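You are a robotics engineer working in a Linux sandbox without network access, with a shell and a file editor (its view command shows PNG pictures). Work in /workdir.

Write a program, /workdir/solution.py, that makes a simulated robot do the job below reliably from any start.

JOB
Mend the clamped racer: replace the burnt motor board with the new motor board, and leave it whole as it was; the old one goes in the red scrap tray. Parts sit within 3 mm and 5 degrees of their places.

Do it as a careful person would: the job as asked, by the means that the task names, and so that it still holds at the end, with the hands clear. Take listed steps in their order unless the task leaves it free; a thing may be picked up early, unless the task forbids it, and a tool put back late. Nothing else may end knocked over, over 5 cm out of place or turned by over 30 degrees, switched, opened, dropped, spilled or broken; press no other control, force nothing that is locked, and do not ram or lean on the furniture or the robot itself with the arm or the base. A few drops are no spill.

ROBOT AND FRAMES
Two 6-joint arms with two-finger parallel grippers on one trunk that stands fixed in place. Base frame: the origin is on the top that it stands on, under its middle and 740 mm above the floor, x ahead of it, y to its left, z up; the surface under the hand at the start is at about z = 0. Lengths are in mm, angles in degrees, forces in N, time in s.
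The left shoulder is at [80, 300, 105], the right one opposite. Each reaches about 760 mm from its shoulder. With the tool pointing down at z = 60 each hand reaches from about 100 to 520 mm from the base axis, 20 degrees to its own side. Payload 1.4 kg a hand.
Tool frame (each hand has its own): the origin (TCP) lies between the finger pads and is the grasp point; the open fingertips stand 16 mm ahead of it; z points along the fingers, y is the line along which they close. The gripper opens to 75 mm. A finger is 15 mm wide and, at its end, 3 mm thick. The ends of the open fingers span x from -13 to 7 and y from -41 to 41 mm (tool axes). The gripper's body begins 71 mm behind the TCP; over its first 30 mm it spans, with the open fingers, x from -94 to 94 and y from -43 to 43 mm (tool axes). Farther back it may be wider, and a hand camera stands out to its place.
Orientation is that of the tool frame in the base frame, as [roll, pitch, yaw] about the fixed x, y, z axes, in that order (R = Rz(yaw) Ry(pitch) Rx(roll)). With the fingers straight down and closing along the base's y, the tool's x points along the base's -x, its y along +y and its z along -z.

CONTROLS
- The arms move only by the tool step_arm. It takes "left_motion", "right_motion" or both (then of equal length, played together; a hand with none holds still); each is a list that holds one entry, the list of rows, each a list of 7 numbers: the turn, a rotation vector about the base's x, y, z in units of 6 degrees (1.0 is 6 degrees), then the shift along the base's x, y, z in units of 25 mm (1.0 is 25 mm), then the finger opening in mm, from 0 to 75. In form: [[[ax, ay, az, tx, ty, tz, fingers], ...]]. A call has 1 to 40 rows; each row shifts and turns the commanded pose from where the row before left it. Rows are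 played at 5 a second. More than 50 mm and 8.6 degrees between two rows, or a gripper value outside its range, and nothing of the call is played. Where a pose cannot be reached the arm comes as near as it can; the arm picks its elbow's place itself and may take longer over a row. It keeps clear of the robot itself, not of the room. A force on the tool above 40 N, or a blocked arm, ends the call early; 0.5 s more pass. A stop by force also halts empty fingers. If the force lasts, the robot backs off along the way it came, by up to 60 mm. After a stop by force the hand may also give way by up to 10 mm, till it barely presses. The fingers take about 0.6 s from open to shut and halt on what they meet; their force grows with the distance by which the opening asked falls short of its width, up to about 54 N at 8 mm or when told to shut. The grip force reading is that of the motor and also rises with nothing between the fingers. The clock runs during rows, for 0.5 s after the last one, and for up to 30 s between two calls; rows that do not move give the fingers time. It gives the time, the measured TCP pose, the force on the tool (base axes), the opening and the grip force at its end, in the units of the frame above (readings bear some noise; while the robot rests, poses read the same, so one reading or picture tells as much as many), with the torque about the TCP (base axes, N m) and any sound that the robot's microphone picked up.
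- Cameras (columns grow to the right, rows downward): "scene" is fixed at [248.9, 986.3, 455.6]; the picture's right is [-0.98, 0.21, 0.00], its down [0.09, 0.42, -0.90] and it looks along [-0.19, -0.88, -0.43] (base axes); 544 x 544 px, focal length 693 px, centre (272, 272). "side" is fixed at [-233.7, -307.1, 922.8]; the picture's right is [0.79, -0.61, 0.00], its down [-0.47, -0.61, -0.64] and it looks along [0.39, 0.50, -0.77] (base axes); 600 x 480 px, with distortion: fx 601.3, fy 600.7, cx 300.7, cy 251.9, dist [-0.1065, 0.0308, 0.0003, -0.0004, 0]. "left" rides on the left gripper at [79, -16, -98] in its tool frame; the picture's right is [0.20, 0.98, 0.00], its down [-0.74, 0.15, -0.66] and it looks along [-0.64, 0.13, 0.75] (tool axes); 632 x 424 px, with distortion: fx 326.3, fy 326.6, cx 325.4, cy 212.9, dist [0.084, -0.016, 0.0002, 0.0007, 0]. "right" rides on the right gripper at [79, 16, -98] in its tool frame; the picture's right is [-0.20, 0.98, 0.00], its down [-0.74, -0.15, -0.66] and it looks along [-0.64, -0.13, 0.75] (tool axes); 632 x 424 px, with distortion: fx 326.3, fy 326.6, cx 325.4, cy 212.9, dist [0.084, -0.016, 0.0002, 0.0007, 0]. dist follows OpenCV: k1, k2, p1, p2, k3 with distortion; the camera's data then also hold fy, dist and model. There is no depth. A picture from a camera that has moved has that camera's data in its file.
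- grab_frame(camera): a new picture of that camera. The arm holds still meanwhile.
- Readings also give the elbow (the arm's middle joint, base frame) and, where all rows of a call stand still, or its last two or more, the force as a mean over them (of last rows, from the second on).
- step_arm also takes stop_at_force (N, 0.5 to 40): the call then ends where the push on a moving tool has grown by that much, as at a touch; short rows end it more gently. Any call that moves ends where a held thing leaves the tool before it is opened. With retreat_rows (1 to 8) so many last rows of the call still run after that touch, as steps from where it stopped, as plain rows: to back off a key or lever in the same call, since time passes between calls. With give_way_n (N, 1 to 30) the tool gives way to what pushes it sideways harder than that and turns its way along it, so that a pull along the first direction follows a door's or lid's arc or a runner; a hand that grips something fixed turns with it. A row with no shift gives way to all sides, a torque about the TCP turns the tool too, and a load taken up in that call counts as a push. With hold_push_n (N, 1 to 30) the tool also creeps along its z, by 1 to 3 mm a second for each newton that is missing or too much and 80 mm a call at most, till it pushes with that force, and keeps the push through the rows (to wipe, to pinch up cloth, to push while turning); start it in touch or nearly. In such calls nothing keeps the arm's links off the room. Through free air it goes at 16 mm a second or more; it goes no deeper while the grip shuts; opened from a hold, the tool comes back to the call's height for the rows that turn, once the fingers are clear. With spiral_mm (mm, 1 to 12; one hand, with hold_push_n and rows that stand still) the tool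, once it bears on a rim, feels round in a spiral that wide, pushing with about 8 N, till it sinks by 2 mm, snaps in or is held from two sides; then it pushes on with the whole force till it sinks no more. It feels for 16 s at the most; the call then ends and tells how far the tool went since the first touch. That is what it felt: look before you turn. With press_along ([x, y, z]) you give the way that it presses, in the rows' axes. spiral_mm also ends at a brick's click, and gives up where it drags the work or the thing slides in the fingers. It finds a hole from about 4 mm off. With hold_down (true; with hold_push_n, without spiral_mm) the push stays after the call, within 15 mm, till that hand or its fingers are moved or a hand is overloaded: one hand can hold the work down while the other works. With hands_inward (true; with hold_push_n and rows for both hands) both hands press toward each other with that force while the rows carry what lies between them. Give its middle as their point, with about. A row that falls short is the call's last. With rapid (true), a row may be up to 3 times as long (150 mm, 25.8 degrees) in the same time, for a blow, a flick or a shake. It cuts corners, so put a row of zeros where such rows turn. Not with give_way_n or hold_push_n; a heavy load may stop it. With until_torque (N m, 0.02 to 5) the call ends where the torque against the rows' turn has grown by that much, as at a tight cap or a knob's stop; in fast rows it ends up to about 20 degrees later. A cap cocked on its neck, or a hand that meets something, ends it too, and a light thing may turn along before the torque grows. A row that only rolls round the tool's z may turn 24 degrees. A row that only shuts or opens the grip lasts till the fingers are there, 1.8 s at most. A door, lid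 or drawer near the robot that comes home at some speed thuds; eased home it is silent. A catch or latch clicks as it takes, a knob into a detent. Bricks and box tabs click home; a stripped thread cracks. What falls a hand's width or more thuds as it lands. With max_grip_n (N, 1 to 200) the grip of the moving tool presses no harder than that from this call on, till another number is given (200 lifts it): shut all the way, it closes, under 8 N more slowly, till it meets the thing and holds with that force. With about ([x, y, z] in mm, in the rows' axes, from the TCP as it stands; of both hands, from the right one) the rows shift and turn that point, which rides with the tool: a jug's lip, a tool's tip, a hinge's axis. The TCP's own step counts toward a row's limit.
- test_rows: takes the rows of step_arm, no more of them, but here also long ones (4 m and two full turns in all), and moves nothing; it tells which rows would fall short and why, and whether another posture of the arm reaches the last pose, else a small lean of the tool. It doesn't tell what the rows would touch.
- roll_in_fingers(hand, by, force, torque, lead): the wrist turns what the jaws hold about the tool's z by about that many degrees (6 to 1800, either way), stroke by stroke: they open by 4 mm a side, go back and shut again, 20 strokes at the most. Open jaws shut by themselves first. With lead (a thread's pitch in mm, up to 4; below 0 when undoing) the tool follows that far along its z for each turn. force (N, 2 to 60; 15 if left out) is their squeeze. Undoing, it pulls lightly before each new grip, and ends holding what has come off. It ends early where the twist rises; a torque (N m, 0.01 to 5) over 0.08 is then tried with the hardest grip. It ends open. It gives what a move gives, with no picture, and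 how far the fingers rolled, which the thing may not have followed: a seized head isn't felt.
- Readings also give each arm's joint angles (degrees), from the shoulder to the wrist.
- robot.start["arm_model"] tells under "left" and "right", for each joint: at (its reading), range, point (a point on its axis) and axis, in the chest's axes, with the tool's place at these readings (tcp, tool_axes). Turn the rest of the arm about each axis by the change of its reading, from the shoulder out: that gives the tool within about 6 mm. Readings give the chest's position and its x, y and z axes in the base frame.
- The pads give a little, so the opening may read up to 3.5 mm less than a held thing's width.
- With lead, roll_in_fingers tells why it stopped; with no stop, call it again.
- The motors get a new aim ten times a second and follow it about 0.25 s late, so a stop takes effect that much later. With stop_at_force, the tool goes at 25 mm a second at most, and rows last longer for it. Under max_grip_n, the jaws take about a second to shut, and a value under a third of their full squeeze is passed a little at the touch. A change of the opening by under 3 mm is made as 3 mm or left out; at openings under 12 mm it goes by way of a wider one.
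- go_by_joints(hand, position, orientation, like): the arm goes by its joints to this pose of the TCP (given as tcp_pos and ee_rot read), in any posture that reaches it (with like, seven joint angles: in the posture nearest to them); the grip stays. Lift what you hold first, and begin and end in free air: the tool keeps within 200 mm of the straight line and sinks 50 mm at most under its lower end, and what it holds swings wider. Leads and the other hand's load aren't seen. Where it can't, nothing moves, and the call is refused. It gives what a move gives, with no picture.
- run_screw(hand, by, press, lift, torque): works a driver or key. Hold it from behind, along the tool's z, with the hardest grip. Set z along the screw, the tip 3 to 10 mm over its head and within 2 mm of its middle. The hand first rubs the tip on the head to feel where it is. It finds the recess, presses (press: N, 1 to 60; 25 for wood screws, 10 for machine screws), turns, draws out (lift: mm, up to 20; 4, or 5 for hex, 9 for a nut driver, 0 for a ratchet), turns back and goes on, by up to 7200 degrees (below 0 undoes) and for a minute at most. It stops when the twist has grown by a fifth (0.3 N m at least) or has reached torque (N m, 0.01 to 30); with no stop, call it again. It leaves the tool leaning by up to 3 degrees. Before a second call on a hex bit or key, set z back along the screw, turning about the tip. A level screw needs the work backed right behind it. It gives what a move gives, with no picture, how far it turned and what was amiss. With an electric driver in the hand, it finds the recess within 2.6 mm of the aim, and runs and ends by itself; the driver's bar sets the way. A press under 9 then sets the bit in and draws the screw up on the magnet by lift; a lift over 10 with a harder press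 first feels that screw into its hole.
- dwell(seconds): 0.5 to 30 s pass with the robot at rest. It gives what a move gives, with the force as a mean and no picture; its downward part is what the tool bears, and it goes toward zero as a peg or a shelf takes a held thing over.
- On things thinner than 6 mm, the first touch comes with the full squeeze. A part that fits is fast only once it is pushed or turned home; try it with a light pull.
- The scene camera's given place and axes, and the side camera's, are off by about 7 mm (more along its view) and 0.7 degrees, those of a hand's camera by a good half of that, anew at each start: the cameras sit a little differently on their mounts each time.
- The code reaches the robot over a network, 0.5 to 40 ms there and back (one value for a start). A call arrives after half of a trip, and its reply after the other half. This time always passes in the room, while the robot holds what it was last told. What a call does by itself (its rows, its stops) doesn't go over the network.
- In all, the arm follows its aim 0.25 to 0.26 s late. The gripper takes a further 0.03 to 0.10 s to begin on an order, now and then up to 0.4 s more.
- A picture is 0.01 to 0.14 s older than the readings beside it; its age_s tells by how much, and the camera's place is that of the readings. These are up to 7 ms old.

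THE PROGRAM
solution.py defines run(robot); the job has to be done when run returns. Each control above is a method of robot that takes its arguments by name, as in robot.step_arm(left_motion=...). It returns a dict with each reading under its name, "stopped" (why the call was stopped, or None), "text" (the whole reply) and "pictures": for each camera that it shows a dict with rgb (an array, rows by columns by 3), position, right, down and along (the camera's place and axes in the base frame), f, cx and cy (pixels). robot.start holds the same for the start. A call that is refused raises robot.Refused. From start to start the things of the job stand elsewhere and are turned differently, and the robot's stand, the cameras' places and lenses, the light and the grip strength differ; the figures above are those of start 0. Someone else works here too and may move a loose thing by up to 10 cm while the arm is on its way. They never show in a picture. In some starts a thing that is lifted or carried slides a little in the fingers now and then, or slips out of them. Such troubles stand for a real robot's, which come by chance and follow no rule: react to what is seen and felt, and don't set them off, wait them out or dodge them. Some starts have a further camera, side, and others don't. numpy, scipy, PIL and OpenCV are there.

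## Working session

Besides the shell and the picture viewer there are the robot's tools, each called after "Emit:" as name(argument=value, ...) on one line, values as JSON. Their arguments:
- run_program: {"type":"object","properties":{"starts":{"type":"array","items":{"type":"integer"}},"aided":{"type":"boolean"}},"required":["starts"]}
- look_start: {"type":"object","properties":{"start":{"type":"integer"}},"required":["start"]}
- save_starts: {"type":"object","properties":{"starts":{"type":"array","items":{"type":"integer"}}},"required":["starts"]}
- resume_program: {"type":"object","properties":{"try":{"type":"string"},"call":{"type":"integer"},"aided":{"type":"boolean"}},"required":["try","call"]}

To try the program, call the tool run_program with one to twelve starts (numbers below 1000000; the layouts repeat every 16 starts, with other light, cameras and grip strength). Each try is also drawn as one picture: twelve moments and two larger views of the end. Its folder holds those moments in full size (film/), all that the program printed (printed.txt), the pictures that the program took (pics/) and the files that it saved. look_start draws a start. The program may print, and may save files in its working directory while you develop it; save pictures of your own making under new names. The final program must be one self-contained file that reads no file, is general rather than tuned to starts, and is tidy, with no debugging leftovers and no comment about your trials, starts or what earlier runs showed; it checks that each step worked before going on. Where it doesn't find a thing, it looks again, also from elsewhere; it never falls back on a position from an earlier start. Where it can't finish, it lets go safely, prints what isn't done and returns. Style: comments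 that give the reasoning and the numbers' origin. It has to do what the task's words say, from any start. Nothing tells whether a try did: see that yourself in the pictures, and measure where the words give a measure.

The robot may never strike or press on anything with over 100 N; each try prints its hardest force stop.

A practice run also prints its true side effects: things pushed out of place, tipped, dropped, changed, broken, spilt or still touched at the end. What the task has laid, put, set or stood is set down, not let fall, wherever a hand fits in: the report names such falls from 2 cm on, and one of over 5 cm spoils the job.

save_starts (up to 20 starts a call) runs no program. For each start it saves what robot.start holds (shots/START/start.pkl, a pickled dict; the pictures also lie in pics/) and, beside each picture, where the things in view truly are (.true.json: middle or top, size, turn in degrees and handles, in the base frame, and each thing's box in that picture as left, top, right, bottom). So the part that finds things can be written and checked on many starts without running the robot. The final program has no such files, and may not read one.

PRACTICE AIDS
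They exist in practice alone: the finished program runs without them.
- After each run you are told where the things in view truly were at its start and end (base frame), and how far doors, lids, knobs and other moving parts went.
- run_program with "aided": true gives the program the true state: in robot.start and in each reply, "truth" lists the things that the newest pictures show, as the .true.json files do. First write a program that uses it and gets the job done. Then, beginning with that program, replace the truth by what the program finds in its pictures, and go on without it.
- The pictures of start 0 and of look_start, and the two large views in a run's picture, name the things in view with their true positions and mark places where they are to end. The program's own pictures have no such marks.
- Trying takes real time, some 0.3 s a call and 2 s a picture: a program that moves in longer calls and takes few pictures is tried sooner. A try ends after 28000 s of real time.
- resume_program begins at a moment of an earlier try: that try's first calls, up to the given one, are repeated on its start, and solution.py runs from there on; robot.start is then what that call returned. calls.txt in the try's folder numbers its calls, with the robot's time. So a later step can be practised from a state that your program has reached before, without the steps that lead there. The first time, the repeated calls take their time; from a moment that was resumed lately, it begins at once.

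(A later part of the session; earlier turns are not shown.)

```bash
cd /workdir; cat src/a_geometry.py src/b_models.py src/c_vision.py
```

```text
"""Replace the burnt motor board of the clamped racer.

The racer carries a stack on four posts: motor board, flight controller, canopy. The program
takes the stack apart, lays the burnt board in the red tray and builds the stack up again round
the new board.

The arms' readings are some degrees off and the posts leave under a millimetre of play, so every
grasp and every fit is steered by the hand's own camera: outline models of the things are laid
over the picture, and the same sightings correct the readings of the joints.

Lengths are in mm, angles in degrees, forces in N. A pose is a 4 x 4 matrix.
"""
import re

import cv2
import numpy as np
from scipy.ndimage import gaussian_filter1d
from scipy.optimize import lsq_linear
from scipy.spatial import ConvexHull
from scipy.spatial.transform import Rotation


class Mishap(Exception):
    """A step did not work, but may work at another attempt."""


class GiveUp(Exception):
    """The job cannot be finished."""


# ---------------------------------------------------------------------------------- geometry

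DOWN = np.diag([-1.0, 1.0, -1.0])   # fingers down, closing along y, camera looking toward +x
CORNERS = ((1, 1), (-1, 1), (-1, -1), (1, -1))


def turn(vector):
    return cv2.Rodrigues(np.radians(np.array(vector, float)))[0]


def turn_of(matrix):
    return np.degrees(cv2.Rodrigues(np.ascontiguousarray(matrix[:3, :3]))[0].ravel())


def pose(position=(0, 0, 0), axes=None, yaw=0.0):
    out = np.eye(4)
    out[:3, :3] = turn([0, 0, yaw]) if axes is None else turn([0, 0, yaw]) @ axes
    out[:3, 3] = position
    return out


def inverse(T):
    return pose(-T[:3, :3].T @ T[:3, 3], T[:3, :3].T)


def apply(T, points):
    return np.asarray(points, float) @ T[:3, :3].T + T[:3, 3]


def raised(T, height):
    return pose([0, 0, height]) @ T


def moved(T, step, pivot):
    """T shifted by step[:3] and turned by step[3:6] about the pivot."""
    R = turn(step[3:6])
    return pose(pivot + step[:3] + R @ (T[:3, 3] - pivot), R @ T[:3, :3])


def difference(T, base):
    """The shift and the turn that take base to T."""
    return np.r_[T[:3, 3] - base[:3, 3], turn_of(T[:3, :3] @ base[:3, :3].T)]


def yaw_of(T):
    return float(np.degrees(np.arctan2(T[1, 0] - T[0, 1], T[0, 0] + T[1, 1])))


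def heading(tool):
    """The yaw of a hand whose fingers point roughly down."""
    return yaw_of(tool @ pose(axes=DOWN))


def lean_of(tool):
    """How far such a hand leans about the line along which it closes, raising its camera."""
    return float(np.degrees(np.arcsin(np.clip(tool[2, 0], -1, 1))))


def tilt_of(T):
    return float(np.degrees(np.arccos(np.clip(T[2, 2], -1, 1))))


def levelled(T):
    return pose(T[:3, 3], yaw=yaw_of(T))


def wrap(angle):
    return (angle + 180) % 360 - 180


def length(vectors):
    return np.linalg.norm(vectors, axis=-1)


def rectangle(x0, x1, y0, y1, z=0.0):
    return np.array([(x0, y0, z), (x1, y0, z), (x1, y1, z), (x0, y1, z)], float)


def disc(x, y, radius, z=0.0):
    a = np.radians(np.arange(0, 360, 30))
    return np.c_[x + radius * np.cos(a), y + radius * np.sin(a), np.full(len(a), z)]


def rounded(half_x, half_y, radius, z=0.0):
    """A rectangle with round corners."""
    return np.array([(sx * (half_x - radius) + radius * np.cos(a),
                      sy * (half_y - radius) + radius * np.sin(a), z)
                     for k, (sx, sy) in enumerate(CORNERS)
                     for a in np.radians(90 * k + np.array([0, 45, 90]))])


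def arrow(tip, neck, tail, wing, shaft, z):
    """An arrow that points along -x: three places along it and two half widths."""
    side = [(neck, wing), (neck, shaft), (tail, shaft)]
    return np.array([(tip, 0, z)] + [(x, y, z) for x, y in side]
                    + [(x, -y, z) for x, y in side[::-1]], float)


def prism(polygon, z0, z1):
    return np.vstack([np.c_[polygon[:, :2], np.full(len(polygon), z)] for z in (z0, z1)])


class Solid:
    """A convex body, which hides what lies behind it and stands in the hand's way."""

    def __init__(self, *points):
        self.points = np.vstack(points)
        self.planes = np.unique(ConvexHull(self.points).equations.round(4), axis=0)


# ------------------------------------------------------------------------------- the things

# Hue, the half width of its range and the least saturation of each paint.
HUES = {'red': (0, 16, 0.36), 'orange': (18, 14, 0.42), 'green': (136, 42, 0.22),
        'blue': (218, 23, 0.20), 'purple': (272, 27, 0.22)}

# For each kind of outline, a mix of red, green and blue that is higher inside it than outside.
MIXES = {'red': (1, -1.15, 0), 'orange': (1, -0.3, -0.7), 'green': (-1, 1, 0), 'blue': (-1, 0, 1),
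         'purple': (0.5, -1, 0.5), 'hole': (0, 0, -1), 'rib': (0, 0, -1), 'strip': (-1, 1.15, 0),
         'white on grey': (0.5, 0.5, 0), 'white on green': (0.6, 0, 0.4),
         'white on purple': (0, 1, 0), 'finger': (-0.33, -0.33, -0.33)}

POST_PITCH = 15.25   # the posts stand on the usual 30.5 mm square
POST_TOP = 67.0      # above the table, as are the parts' seats


class Outline:
    """An edge to look for: a flat polygon or, with bulky, the silhouette of a convex body.

    inner and outer name the paint that must show on either side; sides picks some of a
    polygon's sides; reach (pixels) limits the search where a like edge lies close by.
    """

    def __init__(self, points, kind, bulky=False, inner=None, outer=None, sides=None, reach=99):
        self.points = np.array(points, float)
        self.kind, self.bulky, self.inner, self.outer = kind, bulky, inner, outer
        self.sides, self.reach = sides, reach

    def lifted(self, height):
        return Outline(self.points + [0, 0, height], self.kind, self.bulky, self.inner,
                       self.outer, self.sides, self.reach)


class Thing:
    """A thing's model, and where it was last seen.

    Its origin is the middle of its underside and its x points to the racer's tail. patches are
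    (polygon, weight) on its top face, positive where its paint shows. Turned by symmetry
    degrees it serves as well. All sizes were measured in the hand cameras' pictures.
    """

    def __init__(self, name, paint, half, height, outlines, solids, patches, symmetry=360):
        self.name, self.paint, self.half, self.height = name, paint, np.array(half), height
        self.outlines, self.solids, self.patches = outlines, solids, patches
        self.symmetry = symmetry
        self.lettering = None
        self.sighting = None   # (arm, its joint readings, the pose in its tool frame)
        self.trusted = False   # nothing is known to have moved it since

    def note(self, arm, angles, T):
        """Keep the pose as the arm saw it, so that a later calibration corrects it too."""
        self.sighting = (arm, angles, inverse(arm.true_pose(angles)) @ T)

    @property
    def in_hand(self):
        return self.sighting[2]

    @property
    def pose(self):
        arm, angles, in_tool = self.sighting
        return arm.true_pose(arm.angles if arm.load is self else angles) @ in_tool

    @property
    def lying(self):
        """Its pose; a tilt under 5 degrees is put down to the camera."""
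        T = self.pose
        return levelled(T) if tilt_of(T) < 5 else T


class Part(Thing):
    """A part of the stack. seat: its underside's height there; entry: the height from which
    on it fits closely; tips: how far above its underside the fingertips hold it; grasps: the
    hand's possible yaws against it."""

    def __init__(self, *model, seat, entry, tips, grasps, symmetry=360):
        super().__init__(*model, symmetry)
        self.seat, self.entry, self.tips, self.grasps = seat, entry, tips, grasps
        self.rests = 0   # how often it was set down on its present way
        self.width = 2 * self.half[1]
        self.opening = min(self.width + 18, 75)   # 9 mm of room for each finger

    def grasp(self, yaw, lean=0):
        """The tool's pose in the part's frame. The fingertips are 16 mm ahead of the TCP, and
        one of their corners dips by 0.1 mm for each degree of lean."""
        tips = pose([0, 0, self.tips + abs(lean) / 15], DOWN @ turn([0, lean, 0]), yaw)
        return tips @ pose([0, 0, -16])

    @property
    def corners(self):
        return np.vstack([solid.points for solid in self.solids])


def holes(radius, paint):
    return [Outline(disc(sx * POST_PITCH, sy * POST_PITCH, radius, 10), 'hole', outer=paint,
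                    reach=4) for sx, sy in CORNERS]


def face_patches(half):
    return [(rounded(half + 6, half + 6, 3), -0.4), (rounded(half, half, 3), 0.5)]


# Boards are held 3 mm above their underside, so that the fingertips stay off what lies below.
def motor_board(name, outlines, patches, symmetry):
    edge = rounded(21, 21, 3)
    outlines = [Outline(prism(edge, 7.5, 10), 'blue', True, 'blue')] + holes(1.75, 'blue') + outlines
    return Part(name, 'blue', (21, 21), 10, outlines, [Solid(prism(edge, 0, 10))],
                face_patches(21) + patches, seat=44, entry=POST_TOP, tips=3,
                grasps=(0, 90, 180, 270), symmetry=symmetry)


def burnt_board():
    return motor_board('burnt motor board', [], [(disc(0, 0, 9), -1)], 90)


def new_board():
    ribs = [Outline(rectangle(s * 8, s * 17.5, y - 0.7, y + 0.7, 10), 'rib', sides=[0, 2], reach=3)
            for s in (1, -1) for y in range(-8, 9, 4)]
    board = motor_board('new motor board', ribs, [(rectangle(-2.5, 2.5, -13.5, 13.5), -1)], 360)
    # Only its lettering, "4 x 45 A", tells which way round it lies. One sign to a millimetre,
    # as read from the racer's nose.
    board.lettering = np.array([[' +#'.index(sign) for sign in row] for row in LETTERING], float)
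    return board


LETTERING = ('  #+          +# ###+   +#+ ',
             ' +#+  ++ +    ##+##+    ### ',
             '+##+  +###   ###+###+  +### ',
             '#+##   ##+  +###+++##  ####+',
             '+###  +###  +###+#+##  ##+##',
             '  ++  ++ +     + +##   #  ++')


def flight_controller():
    body = prism(rounded(20, 20, 3), 0, 10)
    mark = arrow(-12.75, 0.1, 11.3, 9.3, 3.2, 10)
    outlines = [Outline(body, 'purple', True, 'purple'),
                Outline(mark, 'white on purple', outer='purple')] + holes(1.95, 'purple')
    return Part('flight controller', 'purple', (20, 20), 10, outlines, [Solid(body)],
                face_patches(20) + [(mark, -2.5)], seat=54, entry=POST_TOP, tips=3,
                grasps=(0, 90, 180, 270))


def canopy():
    body = np.vstack([prism(rounded(27, 27, 3.5), 0, 30.6), rounded(23.25, 23.25, 2.25, 36)])
    mark = arrow(-11.95, 0.1, 10.55, 8.75, 3.0, 36)
    outlines = [Outline(body, 'green', True, 'green'), Outline(mark, 'white on green', outer='green')]
    camera = Solid(prism(rectangle(-44, -27, -11, 11), 10, 32))
    # With its camera it is 70 mm long, too long for the fingers: it is only taken across.
    return Part('canopy', 'green', (27, 27), 36, outlines, [Solid(body), camera],
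                face_patches(24) + [(mark, -2.5)], seat=40, entry=44, tips=12, grasps=(0, 180))


def scrap_tray():
    body = np.vstack([rounded(52, 67, 10, 0), rounded(55, 70, 13, 25)])
    walls = [rectangle(s * 47, s * 55, -70, 70) for s in (1, -1)]
    walls += [rectangle(-55, 55, s * 62, s * 70) for s in (1, -1)]
    solids = [Solid(prism(rectangle(-52, 52, -67, 67), 0, TRAY_FLOOR - 1))]
    solids += [Solid(prism(wall, 0, 25)) for wall in walls]
    return Thing('scrap tray', 'red', (55, 70), 25, [Outline(body, 'red', True, 'red')], solids,
                 [(rounded(70, 85, 20), -0.6), (rounded(55, 70, 13), 0.5)], 180)


TRAY_FLOOR = 4.0


def racer_frame():
    """The frame in its clamp; the origin is on the table, under the stack's middle."""
    outlines = [Outline(arrow(-55.1, -45.8, -37.8, 6.8, 2.35, 40), 'white on grey')]
    solids = [Solid(prism(rounded(62, 48, 6), 0, 6)), Solid(prism(rounded(58, 31, 10), 37, 40)),
              Solid(prism(rectangle(-23.5, 23.5, -23.5, 23.5), 40, 44))]
    for sx, sy in CORNERS:
        x, y = 72 * sx, 86 * sy   # a motor, at the end of an arm that points at the middle
        along = pose(yaw=np.degrees(np.arctan2(y, x)))
        beam = apply(along, prism(rectangle(30, 112, -6.6, 6.6), 35.1, 39.9))
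        solids += [Solid(beam), Solid(prism(disc(x, y, 14), 35, 56.4)),
                   Solid(prism(disc(x, y, 2.2), 56.4, 70)),
                   Solid(prism(disc(sx * POST_PITCH, sy * POST_PITCH, 1.5), 44, POST_TOP))]
        outlines += [Outline(apply(pose([x, y, 0], yaw=yaw), rectangle(6.7, 11.8, -2.4, 2.4, 56.45)),
                             'orange', inner='orange', reach=5) for yaw in range(30, 360, 60)]
        if sx < 0:   # the front arms are red, with a dark strip along them
            strip = apply(along, rectangle(50, 92, -3.05, 3.05, 40.4))
            outlines += [Outline(beam, 'red', True, 'red'),
                         Outline(strip, 'strip', outer='red', sides=[0, 2])]
    return Thing('racer', None, (86, 100), 70, outlines, solids, [])


def finger_outlines(gap):
    """The edges of the open fingers that the hand's camera sees, in the tool frame."""
    out = []
    for s in (1, -1):
        front = [(7, 0, 16), (7, 2.76, 16), (7, 7.54, -11), (7, 17.97, -36), (7, 0, -36)]
        inside = [(7, 0, 16), (-4.85, 0, 16), (-29, 0, -15), (7, 0, -15)]
        for points, sides in ((front, [0, 1, 2]), (inside, [0, 1])):
            out.append(Outline([(x, s * (gap / 2 + d), z) for x, d, z in points], 'finger',
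                               sides=sides))
    return out


# A finger's sections from the tip back: z and the least x in the tool frame, and its thickness.
FINGER_SECTIONS = ((16, -5, 3), (-11, -27, 7.5), (-40, -62, 20), (-62, -90, 29))


def hand_solids(gap):
    """The fingers and the gripper's body in the tool frame, 1 mm larger than they are."""
    out = [Solid(prism(rectangle(-94, 25, -70, 70), -62, -72))]
    for s in (1, -1):
        layers = [rectangle(x - 1, 8, s * (gap / 2 - 1), s * (gap / 2 + thick + 1), z + 1)
                  for z, x, thick in FINGER_SECTIONS]
        out += [Solid(*layers[:2]), Solid(*layers[1:])]
    return out


def hand_probes(gap):
    """Points round the hand and its camera, in the tool frame, to test the room it needs."""
    levels, backs, thicknesses = np.array(FINGER_SECTIONS[::-1], float).T
    points = []
    for z in range(16, -62, -13):   # each slice is taken as wide as it is at its top
        back, thick = (np.interp(z - 13, levels, values) for values in (backs, thicknesses))
        points += [(x, s * (gap / 2 + thick), z) for s in (1, -1)
                   for x in np.linspace(back, 7, int((7 - back) / 14) + 2)]
    points += [(x, y, -62) for x in (-94, 0, 47, 94) for y in (-43, 0, 43)]
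    return np.array(points + [(112, y, -75) for y in (-35, 0, 35)], float)


# ------------------------------------------------------------------------------------ seeing

def likeness(rgb, paint):
    """How well each pixel shows the paint, from 0 to 1; hue hardly changes with the light."""
    flat = np.ascontiguousarray(rgb, np.float32).reshape(-1, 1, 3)
    hue, saturation, value = cv2.cvtColor(flat, cv2.COLOR_RGB2HSV).reshape(-1, 3).T
    middle, width, least = HUES[paint]
    saturation = saturation * value / (value + 8)   # grain makes near black look coloured
    return (np.clip((width - np.abs(wrap(hue - middle))) / 8 + 0.5, 0, 1)
            * np.clip((saturation - least) / 0.12 + 0.5, 0, 1)
            * np.clip((value - 16) / 10, 0, 1)).reshape(rgb.shape[:-1])


def camera_pose(picture):
    axes = np.array([picture['right'], picture['down'], picture['along']], float).T
    return pose(picture['position'], Rotation.from_matrix(axes).as_matrix())


def planes_of(solids, T):
    return [solid.planes @ inverse(T) for solid in solids]


class View:
    """A picture of a hand's camera, with the place it was taken from."""

    def __init__(self, arm, picture):
        self.arm, self.angles, self.gap = arm, arm.angles, arm.gap
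        self.raw = np.asarray(picture['rgb'], np.float32)
        self.focal = np.array([picture['f'], picture.get('fy', picture['f'])], float)
        self.centre = np.array([picture['cx'], picture['cy']], float)
        self.lens = np.array(picture.get('dist', np.zeros(5)), float)
        self.hand = hand_solids(self.gap)
        self.refresh()

    def refresh(self):
        """Take up the arm's newest calibration."""
        self.rgb = self.raw * self.arm.gains
        self.tool = self.arm.true_pose(self.angles)
        self.place = self.tool @ self.arm.mount
        self.eye, self.to_camera = self.place[:3, 3], inverse(self.place)
        self.fingers = planes_of(self.hand, self.tool)

    def project(self, points):
        P = apply(self.to_camera, points)
        x, y = (P[..., k] / np.maximum(P[..., 2], 1.0) for k in (0, 1))
        k1, k2, p1, p2, k3 = self.lens
        r2 = np.minimum(x * x + y * y, 2.5)   # the polynomial folds back far outside the picture
        k = 1 + r2 * (k1 + r2 * (k2 + r2 * k3))
        return np.stack([x * k + 2 * p1 * x * y + p2 * (r2 + 2 * x * x),
                         y * k + 2 * p2 * x * y + p1 * (r2 + 2 * y * y)], -1) * self.focal + self.centre

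    def ground(self, pixel, z):
        """Where a pixel's ray comes down to height z, or None."""
        flat = np.reshape((pixel - self.centre) / self.focal, (1, 1, 2))
        ray = self.place[:3, :3] @ np.r_[cv2.undistortPoints(flat, np.eye(3), self.lens).ravel(), 1]
        return self.eye + ray * (z - self.eye[2]) / ray[2] if ray[2] < -0.1 else None

    def sample(self, pixels, image=None):
        pixels = pixels.astype(np.float32)
        return cv2.remap(self.rgb if image is None else image, pixels[..., 0], pixels[..., 1],
                         cv2.INTER_LINEAR)

    def shows(self, points, screens):
        """Which points lie in the picture with none of the screens (sets of planes) in front."""
        pixels = self.project(points)
        seen = np.all((pixels > 4) & (pixels < np.array(self.rgb.shape[1::-1]) - 5), -1)
        seen &= apply(self.to_camera, points)[..., 2] > 20
        rays = points[seen] - self.eye
        free = np.ones(len(rays), bool)
        for planes in screens:
            # Clip each ray by the planes. They are set 0.3 mm in, or a body would hide its skin.
            speed = rays @ planes[:, :3].T
            at = -(planes @ np.r_[self.eye, 1] + 0.3) / np.where(speed == 0, 1e-9, speed)
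            free &= np.where(speed < 0, at, 0).max(1).clip(0) >= np.where(speed < 0, 1, at).min(1).clip(None, 1)
        seen[seen] = free
        return seen


def trace(view, outline, T):
    """Points about 3 pixels apart along an outline: in the model's frame and in the picture,
    the inward normal there, and the share of a full step that each stands for."""
    P = apply(view.to_camera @ T, outline.points)
    flat = P[:, :2] / np.maximum(P[:, 2:], 10)
    ring = np.arange(len(P))
    if outline.bulky:
        ring = cv2.convexHull(flat.astype(np.float32), returnPoints=False).ravel()
    following = np.roll(ring, -1)
    sense = np.sign(np.sum(flat[ring, 0] * flat[following, 1] - flat[ring, 1] * flat[following, 0]))
    if outline.sides is not None:
        ring, following = ring[outline.sides], following[outline.sides]
    steps = length(flat[following] - flat[ring]) * view.focal[0] / 3
    counts = np.clip(np.round(steps - 0.5), 1, 80).astype(int)
    first, last = (outline.points[np.repeat(k, counts)] for k in (ring, following))
    points = first + (last - first) * np.concatenate([np.arange(1, n + 1) / (n + 1) for n in counts])[:, None]
    pixels = view.project(apply(T, points))
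    along = view.project(apply(T, points + 0.01 * (last - first))) - pixels
    normals = sense * np.c_[-along[:, 1], along[:, 0]] / (length(along)[:, None] + 1e-12)
    return points, pixels, normals, np.repeat(np.minimum(steps / counts, 1), counts)


def find_edges(view, outline, pixels, normals, reach):
    """The best edge along each normal, to a fraction of a pixel, and the trust in it (0 to 1)."""
    reach = min(reach, outline.reach)
    offsets = np.arange(-reach - 3, reach + 3.01, 0.5)
    line = pixels[:, None] + offsets[:, None] * normals[:, None]
    beside = np.c_[-normals[:, 1], normals[:, 0]][:, None]
    rgb = sum(view.sample(line + k * beside) for k in (-1, 0, 1)) / 3
    slope = 2 * gaussian_filter1d(rgb @ np.float32(MIXES[outline.kind]), 1.6, axis=1, order=1)
    contrast = slope / (gaussian_filter1d(rgb.max(2), 4, axis=1) + 15)
    score = np.minimum(contrast, 0.25 + 0.1 * contrast)   # among clear edges, nearness decides
    for paint, shift in ((outline.inner, -5), (outline.outer, 5)):
        if paint:
            score = score * np.roll(likeness(rgb, paint), shift, 1)
    peak = (slope >= np.roll(slope, 1, 1)) & (slope > np.roll(slope, -1, 1)) & (np.abs(offsets) <= reach)
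    best = np.argmax(np.where(peak, score * (1 - 0.5 * (offsets / reach) ** 2), -1), 1)
    rows, best = np.arange(len(best)), best.clip(1, len(offsets) - 2)
    a, b, c = (slope[rows, best + k] for k in (-1, 0, 1))
    offset = offsets[best] + 0.5 * np.clip(0.5 * (a - c) / np.minimum(a - 2 * b + c, -1e-6), -1, 1)
    return (pixels + offset[:, None] * normals,
            np.clip((score[rows, best] * peak[rows, best] - 0.015) / 0.06, 0, 1))


class Fit:
    """A model laid over a picture, by robust least squares on the distances to its edges.

    The pose starts at start (else at guess) and is drawn toward guess, which is good to about
    shift mm and tilt degrees. reaches are the search widths in pixels, round by round.
    Results: pose, spread (its covariance), match (the share of the outline in view that has an
    edge within a pixel) and amount (that outline's length in steps of 3 pixels).
    """

    def __init__(self, view, outlines, solids, screens, guess, shift, tilt, start=None,
                 reaches=(10, 7, 5, 4, 3, 2, 2), pivot=None):
        pivot = guess[:3, 3] if pivot is None else pivot
        # Blur makes all outlines of one kind look a little larger or smaller, by about half a
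        # pixel; that is fitted as well, so that it is not taken for nearness.
        kinds = sorted({outline.kind for outline in outlines})
        prior = np.diag(1 / np.r_[[shift] * 3, [tilt] * 3, [0.5] * len(kinds)] ** 2)
        state = np.zeros(6 + len(kinds))
        if start is not None:
            state[:6] = difference(start, guess)
        self.pose, self.spread, self.match, self.amount = guess, None, 0.0, 0.0
        for reach in reaches:
            T = moved(guess, state, pivot)
            found = self.edges(view, outlines, T, screens + planes_of(solids, T), reach, kinds)
            if found is None:
                return
            points, targets, normals, trust, share, kind = found
            for k in range(4):
                world = apply(moved(guess, state, pivot), points)
                pixels = view.project(world)
                slope = np.stack([((view.project(world + 0.01 * axis) - pixels) * normals).sum(1) / 0.01
                                  for axis in np.eye(3)], 1)
                jacobian = np.c_[slope, np.radians(np.cross(world - pivot - state[:3], slope)), kind]
                miss = ((targets - pixels) * normals).sum(1) - kind @ state[6:]
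                scale = max(0.45, reach / (3 + k))
                weighted = jacobian.T * trust * share / (1 + (miss / scale) ** 2) ** 2 / (2 * scale) ** 2
                firmness = weighted @ jacobian + prior
                state = state + np.linalg.solve(firmness, weighted @ miss - prior @ state)
        self.pose, self.spread = moved(guess, state, pivot), np.linalg.inv(firmness)[:6, :6]
        self.amount = share[(np.abs(miss) < 1) & (trust > 0.2)].sum()
        self.match = self.amount / share.sum()

    @staticmethod
    def edges(view, outlines, T, screens, reach, kinds):
        traces = [trace(view, outline, T) for outline in outlines]
        seen = view.shows(apply(T, np.vstack([points for points, *_ in traces])), screens)
        masks = np.split(seen, np.cumsum([len(points) for points, *_ in traces]))
        found = []
        for outline, traced, mask in zip(outlines, traces, masks):
            if mask.any():
                points, pixels, normals, share = (values[mask] for values in traced)
                targets, trust = find_edges(view, outline, pixels, normals, reach)
                kind = np.eye(len(kinds))[[kinds.index(outline.kind)] * len(points)]
                found.append((points, targets, normals, trust, share, kind))
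        return [np.concatenate(column) for column in zip(*found)] if found else None


def match_face(view, thing, guess, span, yaws, screens):
    """Slide and turn the thing's top face over the picture, within span mm of the guess.
    Returns the best pose and its score, which is 1 for a perfect match."""
    cell = max(thing.half) / 24
    size = int(1.35 * length(thing.half) / cell)
    steps = np.arange(-size - int(span / cell), size + int(span / cell) + 1) * cell
    X, Y = np.meshgrid(steps, steps)
    points = apply(guess, np.stack([X, Y, np.full_like(X, thing.height)], -1))
    paint = likeness(view.sample(view.project(points)), thing.paint)
    plane = np.float32((paint - 0.4) * view.shows(points, screens))   # what is hidden counts 0
    results = []
    for yaw in yaws:
        face = np.zeros((2 * size + 1, 2 * size + 1), np.float32)
        for polygon, weight in thing.patches:
            corners = (apply(pose(yaw=yaw), polygon)[:, :2] / cell + size) * 16
            cv2.fillPoly(face, [corners.round().astype(np.int32)], float(weight), shift=4)
        scores = cv2.matchTemplate(plane, cv2.GaussianBlur(face, (0, 0), 0.8), cv2.TM_CCORR)
        _, score, _, (column, row) = cv2.minMaxLoc(scores)
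        results.append((score / (0.6 * face[face > 0].sum() - 0.4 * face[face < 0].sum()),
                        steps[column + size], steps[row + size], yaw))
    score, x, y, yaw = max(results)
    return guess @ pose([x, y, 0], yaw=yaw), score


def read_lettering(view, thing, T):
    """T, turned by half a turn if the lettering reads better that way round."""
    rows, columns = thing.lettering.shape
    Y, X = np.meshgrid((columns - 1) / 2 - np.arange(columns), (rows - 1) / 2 - np.arange(rows))
    red = view.sample(view.project(apply(T, np.stack([X, Y, np.full_like(X, thing.height)], -1))))[..., 0]
    return T if np.sum((red - red[::-1, ::-1]) * thing.lettering) >= 0 else T @ pose(yaw=180)


def paint_spots(view, thing, floor):
    """The places, on a floor of that height, of patches of the thing's paint and rough size."""
    mask = np.uint8(likeness(cv2.blur(view.rgb, (3, 3)), thing.paint) > 0.5)
    mask = cv2.morphologyEx(mask, cv2.MORPH_CLOSE, np.ones((5, 5), np.uint8))
    _, _, stats, centres = cv2.connectedComponentsWithStats(mask)
    out = []
    for area, pixel in sorted(zip(stats[1:, 4], centres[1:]), key=lambda blob: -blob[0])[:8]:
        point = view.ground(pixel, floor + 0.8 * thing.height)
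        if point is None or length(point - view.eye) > SIGHT:
            continue
        distance = length(point - view.eye)
        expected = 4 * thing.half.prod() * (view.eye[2] - point[2]) / distance
        # Fingers may hide most of it; its sides and the picture's rim make it look larger.
        if 0.25 < area * (distance / view.focal[0]) ** 2 / expected < 6:
            out.append(np.r_[point[:2], floor])
    return out


SIGHT = 560   # farther off, a board is under 25 pixels wide
```

```bash
cd /workdir; cat src/d_arm.py src/e_table.py
```

```text
# ------------------------------------------------------------------------------------ moving

class Arm:
    """One arm. Poses given to it and by it are true ones, as far as its calibration goes."""

    def __init__(self, robot, side):
        self.robot, self.side = robot, side
        model, chest = robot.start['arm_model'][side], np.array(robot.start['chest position'])
        self.joints = [k for k, axis in enumerate(model['axis']) if np.any(axis)]
        self.zero, axes, points, ranges = (np.array(model[key], float)[self.joints]
                                           for key in ('at', 'axis', 'point', 'range'))
        self.axes, self.points = axes / length(axes)[:, None], points + chest
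        self.limits = ranges + [2, -2]   # friction puts the command a little beyond the reading
        self.end = pose(np.array(model['tcp']) + chest,
                        Rotation.from_matrix(np.array(model['tool_axes']).T).as_matrix())
        self.base = self.points[0, :2]
        self.offsets = np.zeros(6)   # true joint angles less the read ones
        self.gains = np.ones(3, np.float32)   # they take the colour cast out of its camera
        self.order = 75.0            # the opening last asked for
        self.load = None             # the part in the fingers
        self.sounds = []             # what the microphone picked up during its moves
        self.read(robot.start)
        self.given_mount = inverse(self.chain(self.angles)[0]) @ camera_pose(robot.start['pictures'][side])
        self.mount = self.given_mount

    def chain(self, angles, in_tool=np.eye(4)):
        """The pose of the tool, or of a frame fixed to it, and its change with each joint."""
        T, axes, points = np.eye(4), [], []
        for axis, point, angle in zip(self.axes, self.points, angles - self.zero):
            axes.append(T[:3, :3] @ axis)
            points.append(apply(T, point))
            R = turn(axis * angle)
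            T = T @ pose(point - R @ point, R)
        T = T @ self.end @ in_tool
        return T, np.c_[np.radians(np.cross(axes, T[:3, 3] - points)), axes].T

    def solve(self, T, angles, offsets, limits):
        """Joint readings for a pose. At a joint's limit the tool leans and keeps its place."""
        weights = np.array([1, 1, 1, 0.4, 0.4, 0.4])
        angles = np.clip(angles, *limits.T)
        for _ in range(30):
            now, jacobian = self.chain(angles + offsets)
            step = lsq_linear(jacobian * weights[:, None], difference(T, now) * weights,
                              np.clip(limits.T - angles, -20, 20), method='bvls').x
            angles = angles + step
            if np.abs(step).max() < 0.01:
                break
        return angles

    def true_pose(self, angles):
        return self.chain(angles + self.offsets)[0]

    @property
    def tool(self):
        return self.true_pose(self.angles)

    def bearing(self, places):
        away = np.asarray(places)[..., :2] - self.base
        return np.degrees(np.arctan2(away[..., 1], away[..., 0]))

    def posture(self, T):
        """Joint readings for a pose with the fingers roughly down, wherever the arm is now."""
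        bearing = self.bearing(T[:3, 3])
        wrist = wrap(heading(T) - bearing)
        seed = np.r_[bearing * self.axes[0, 2], self.zero[1:5], wrist * self.axes[5, 2]]
        return self.solve(T, seed, self.offsets, self.limits)

    def bends_to(self, T):
        """Whether the joints allow that pose."""
        return length(difference(T, self.true_pose(self.posture(T)))) < 0.5

    def take_reading(self, T, angles):
        """The joint angles are given coarsely; refine them by the tool's pose as it was read."""
        self.angles = self.solve(T, angles, 0, self.limits + [-30, 30])

    def read(self, reply):
        axes = Rotation.from_euler('xyz', reply[self.side + '_ee_rot'], degrees=True).as_matrix()
        self.take_reading(pose(reply[self.side + '_tcp_pos'], axes),
                          np.array(reply[self.side + '_joint angles'], float)[self.joints])
        self.gap, self.squeeze = reply[self.side + '_finger_gap'], reply[self.side + '_gripper_force']
        self.sounds += re.findall(r'\w+', str(reply.get('heard', '')))
        self.reply = reply

    def look(self):
        picture = self.robot.grab_frame(camera=self.side)['pictures'][self.side]
        self.take_reading(camera_pose(picture) @ inverse(self.given_mount), self.angles)
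        return View(self, picture)

    def grips(self, part):
        """Whether the gap fits the part; the pads make it read up to 3.5 mm less."""
        return part.width - 4 < self.gap < part.width + 0.2 and self.squeeze > 5

    def unload(self):
        """The part is no longer held; where it lies now has to be seen."""
        part = self.load
        part.note(self, self.angles, part.pose)
        part.trusted, self.load = False, None
        return part

    def motion(self, steps, opening):
        """Steps (shift in mm, turn in degrees) as the robot takes them."""
        rows = [np.r_[step[3:] / 6, step[:3] / 25, opening].tolist() for step in steps]
        return {self.side + '_motion': [rows]}

    def play(self, steps, **options):
        """Play steps; returns why they were stopped, if so."""
        for first in range(0, len(steps), 40):
            try:
                self.read(self.robot.step_arm(**self.motion(steps[first:first + 40], self.order), **options))
            except self.robot.Refused as refusal:
                raise Mishap(f'a move was refused: {refusal}')
            if self.load and not self.grips(self.load):
                raise Mishap(f'the {self.unload().name} left the fingers')
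            if self.reply['stopped']:
                break
        return self.reply['stopped']

    def path(self, goal, pace):
        """Poses along the straight line to the goal, each with its joint readings as a seed.
        The turn follows the joints, so the wrist goes the way round that its limits allow."""
        start, end = self.tool, self.posture(goal)
        count = int(np.ceil(max(length(goal[:3, 3] - start[:3, 3]) / pace, 1,
                                np.abs(end - self.angles)[[0, 5]].sum() / 6,
                                length(difference(goal, start)[3:]) / 6)))
        shares = np.arange(1, count + 1)[:, None] / count
        seeds = self.angles + shares * (end - self.angles)
        places = start[:3, 3] + shares * (goal[:3, 3] - start[:3, 3])
        # Within 160 mm of its own foot the hand may meet it, so there the line bends round.
        away = places[:, :2] - self.base
        radii = length(np.array([start[:2, 3], goal[:2, 3]]) - self.base)
        least = np.minimum(radii[0] + shares * (radii[1] - radii[0]), 160)
        places[:, :2] = self.base + away * np.maximum(least / length(away)[:, None], 1)
        return [(pose(place, self.true_pose(seed)[:3, :3]), seed) for place, seed in zip(places, seeds)]

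    def steps(self, path):
        """Rows are steps from the commanded pose, which friction keeps a little apart from the
        read one; stepping by the change of the reading wanted keeps that lead."""
        poses = [self.chain(self.angles)[0]]
        poses += [self.chain(self.solve(T, seed, self.offsets, self.limits))[0] for T, seed in path]
        return [difference(after, before) for before, after in zip(poses, poses[1:])]

    def reaches(self, goal, opening):
        """Whether the robot lets the hand come down to the goal, with 3 mm to spare all round."""
        path, seed = self.path(raised(goal, 80), 25)[::-4][::-1], self.posture(goal)
        around = [(pose([3 * sx, 3 * sy, 0]) @ goal, seed) for sx, sy in CORNERS]
        reply = self.robot.test_rows(**self.motion(self.steps(path + around), opening))
        short = reply.get(self.side + ' hand would fall short', '').split('(')[0]
        return all(int(row) <= len(path) for row in re.findall(r'\d+', short))

    def follow(self, path, **options):
        steps = []
        for step in self.steps(path):
            parts = int(max(length(step[:3]) / 45, length(step[3:]) / 8)) + 1   # a row's limits
            steps += [step / parts] * parts
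        return self.play(steps, **options)

    def glide(self, goal, pace=25, **options):
        """Go straight to the goal, at pace mm to a row of 0.2 s."""
        return self.follow(self.path(goal, pace), **options)

    def settle(self, goal, within, pace=25):
        """Go to the goal, and repeat for what friction leaves over."""
        for _ in range(3):
            stopped = self.glide(goal, pace)
            if stopped:
                raise Mishap(f'the {self.side} hand was stopped: {stopped}')
            if length(goal[:3, 3] - self.tool[:3, 3]) < within:
                break

    def lower(self, goal, force, beyond=0.0):
        """Go down to the goal, or that far beyond, until something is touched. Returns how high
        above the goal the hand is then. Friction can pass for a touch, so a stop short of the
        goal only counts when a second push gets hardly farther."""
        height = np.inf
        for _ in range(4):
            stopped = self.glide(raised(goal, -beyond), 4, stop_at_force=force)
            before, height = height, self.tool[2, 3] - goal[2, 3]
            if height < 1.5 or (stopped and height > before - 3):
                break
        return height

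    def set_fingers(self, opening):
        self.order = opening
        self.play([np.zeros(6)] * 3)

    def calibrate_colours(self, views):
        """The lower edge of every picture shows the gripper's body. It is a neutral grey, on
        which the table throws 2 % more red and 5 % less blue."""
        grey = np.mean([view.raw[-40:, 200:430] for view in views], (0, 1, 2))
        self.gains = np.float32([1.02, 1, 0.95] * grey[1:2] / grey)

    def calibrate_mount(self, views):
        """Find the camera's true place on the hand from the fingers, which it always sees.
        Its given axes are good to 0.4 degrees, its given place only to several mm."""
        fits = [(view, Fit(view, finger_outlines(view.gap), [], [], view.tool, 6, 0.4,
                           reaches=(30, 25, 20, 12, 8, 5, 3, 2), pivot=view.eye)) for view in views]
        best = max(fit.match for _, fit in fits)
        if best > 0.6:
            steps = [difference(inverse(fit.pose) @ view.place, self.mount)
                     for view, fit in fits if fit.match > 0.85 * best]
            self.mount = moved(self.mount, np.median(steps, 0), self.mount[:3, 3])
        return best > 0.6


class Calibration:
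    """The constant errors of both arms' joint readings, found from what the cameras see: the
    clamped racer never moves, and it and all loose things stand level at a known height."""

    def __init__(self, arms):
        self.arms, self.sightings, self.racer = arms, [], None

    def add(self, view, fit, floor=None):
        """Take in a fit of the racer or, with its floor's height, of a loose thing."""
        if floor is None and self.racer is None:
            self.racer = pose([*fit.pose[:2, 3], 0], yaw=yaw_of(fit.pose))
        # Backlash and sag add about 1 mm and 0.3 degrees, which tells more at a distance.
        slack = 1 + length(fit.pose[:3, 3] - view.eye) / 300
        spread = fit.spread + np.diag([slack ** 2] * 3 + [0.4 ** 2] * 3)
        rows = [0, 1, 2, 3, 4, 5] if floor is None else [2, 3, 4]
        whiten = np.linalg.inv(np.linalg.cholesky(spread[np.ix_(rows, rows)])) @ np.eye(6)[rows]
        self.sightings.append((view.arm, view.angles, inverse(view.tool) @ fit.pose, floor, whiten))
        for _ in range(3):
            self.improve()
        view.refresh()

    def improve(self):
        """One step of robust least squares on 12 joint errors and the racer's x, y and yaw."""
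        prior = np.diag([1 / 2.5] * 12 + [1e-3] * 3)   # the errors are a few degrees
        left, right = [prior], [-prior @ np.r_[self.arms[0].offsets, self.arms[1].offsets, 0, 0, 0]]
        for arm, angles, in_tool, floor, whiten in self.sightings:
            T, jacobian = arm.chain(angles + arm.offsets, in_tool)
            rows, first = np.zeros((6, 15)), 6 * self.arms.index(arm)
            rows[:, first:first + 6] = jacobian
            if floor is None:
                rows[[0, 1, 5], [12, 13, 14]] = -1
            true = self.racer if floor is None else pose([*T[:2, 3], floor], yaw=yaw_of(T))
            miss = whiten @ difference(true, T)
            weight = (1 + np.mean(miss ** 2) / 4) ** -0.5
            left.append(weight * whiten @ rows)
            right.append(weight * miss)
        step = np.linalg.lstsq(np.vstack(left), np.concatenate(right), rcond=None)[0]
        for k, arm in enumerate(self.arms):
            arm.offsets = arm.offsets + step[6 * k:6 * k + 6]
        if self.racer is not None:
            self.racer = moved(self.racer, np.r_[step[12:14], 0, 0, 0, step[14]], self.racer[:3, 3])


# --------------------------------------------------------------------------- room on the table

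class Table:
    """A map of how high things stand, to choose grasps, places and ways that touch nothing."""

    CELL = 4.0
    ORIGIN = np.array([-100.0, -660.0])

    def __init__(self, arms):
        X, Y = np.meshgrid(np.arange(190), np.arange(330))
        self.places = self.ORIGIN + self.CELL * np.stack([X, Y], -1)
        self.votes = np.zeros(X.shape)   # above 0 where bare table was seen
        self.tints = {}
        # The robot's own mast, on the origin, and the arms' feet, with their plates.
        self.robot = 400.0 * (length(self.places) < 58)
        for arm in arms:
            away = np.abs(self.places - arm.base)
            self.robot += 400.0 * (length(away) < 50) + 8.0 * np.all(away < [40, 105], -1)

    def colours(self, view, screens):
        """The tint of the table's cells in a view, as logs of yellow over blue and of red over
        green, which shadows leave alone; and a weight that falls with the distance."""
        points = np.dstack([self.places, np.zeros(self.votes.shape)])
        logs = np.log(view.sample(view.project(points), cv2.blur(view.rgb, (5, 5))) + 4)
        distance = length(points - view.eye)
        return (logs @ [[0.5, 1], [0.5, -1], [-1, 0]],
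                view.shows(points, screens) * (distance < SIGHT) * (200 / distance) ** 2)

    def learn(self, views):
        """Near the robot a camera sees mostly table, which tells its tint in that camera."""
        seen = [self.colours(view, view.fingers) for view in views]
        near = (self.places[..., 0] > 100) & (self.places[..., 0] < 290)
        self.tints[views[0].arm] = np.median(
            np.vstack([tint[near & (weight > 0)] for tint, weight in seen]), 0)

    def note(self, view, screens):
        """The table's yellow varies by 0.03; the leaflet's paper has 0.13 less of it."""
        tint, weight = self.colours(view, screens)
        alike = np.all(np.abs(tint - self.tints[view.arm] - [0.015, 0]) < [0.08, 0.05], -1)
        self.votes += weight * np.where(alike, 1, -1)

    def note_under(self, part):
        """What a part covers is table, and will be free once it is gone."""
        self.votes[length(self.places - part.pose[:2, 3]) < length(part.half) + 10] = 5

    def note_obstacle(self, place):
        self.votes[length(self.places - place) < 35] = -50

    def known(self, things):
        """The heights of the modelled things alone."""
        heights = np.zeros(self.votes.shape, np.float32)
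        for thing in things:
            T = thing.lying
            if T[2, 3] < 15 and tilt_of(T) < 5:   # it stands on the table
                T = raised(T, -T[2, 3])
            for solid in thing.solids:
                points, layer = apply(T, solid.points), np.zeros_like(heights)
                cells = np.int32(np.round((points[:, :2] - self.ORIGIN) / self.CELL))
                cv2.fillConvexPoly(layer, cv2.convexHull(cells), float(points[:, 2].max()))
                heights = np.maximum(heights, layer)
        return heights

    def heights(self, things):
        """All heights. What was never seen bare is taken to rise from its rim as steeply as the
        leaflet on its stand does: 60 degrees, or 1.75 mm for each mm."""
        known = self.known(things)
        explained = np.uint8((self.votes > 0) | (known > 0))
        # Specks under 28 mm across that pass for table are pictures on the leaflet.
        depth = self.distances(cv2.morphologyEx(explained, cv2.MORPH_OPEN, np.ones((7, 7), np.uint8)) > 0)
        return np.maximum(np.maximum(known, self.robot), 1.75 * np.maximum(depth - self.CELL, 0))

    def distances(self, mask):
        return cv2.distanceTransform(np.uint8(~mask), cv2.DIST_L2, 5) * self.CELL

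    def at(self, image, places):
        cells = np.float32((places - self.ORIGIN) / self.CELL)
        return cv2.remap(np.float32(image), cells[..., 0], cells[..., 1], cv2.INTER_LINEAR)

    def room(self, heights, probes, places, yaws):
        """The least room sideways (places by yaws) of probes, whose z is their true height."""
        out = np.full((len(places), len(yaws)), np.inf)
        levels = np.maximum(probes[:, 2] // 4 * 4, 0)
        for z in np.unique(levels):
            free = self.distances(heights > z)
            for k, yaw in enumerate(yaws):
                points = places[:, None] + apply(pose(yaw=yaw), probes[levels == z])[:, :2]
                out[:, k] = np.minimum(out[:, k], self.at(free, points).min(1))
        return out - self.CELL / 2


def strain(arm, places, headings):
    """A cost (places by headings) for working there with the fingers down. The arm is best at
    170 to 260 mm from its foot; its wrist turns 118 degrees either way, of which some are kept
    for corrections."""
    radius = length(places - arm.base)[:, None]
    wrist = np.abs(wrap(headings - arm.bearing(places)[:, None]))
    cost = (np.maximum(radius - 260, 0) / 80) ** 2 + (np.maximum(170 - radius, 0) / 30) ** 2
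    return np.where(wrist < 106, cost + (wrist / 90) ** 4, np.inf)


def crowding(room):
    """A cost for having less than 30 mm of room, and a high one for having none."""
    return (np.maximum(30 - room, 0) / 14) ** 2 + 20 * (room < 2)
```

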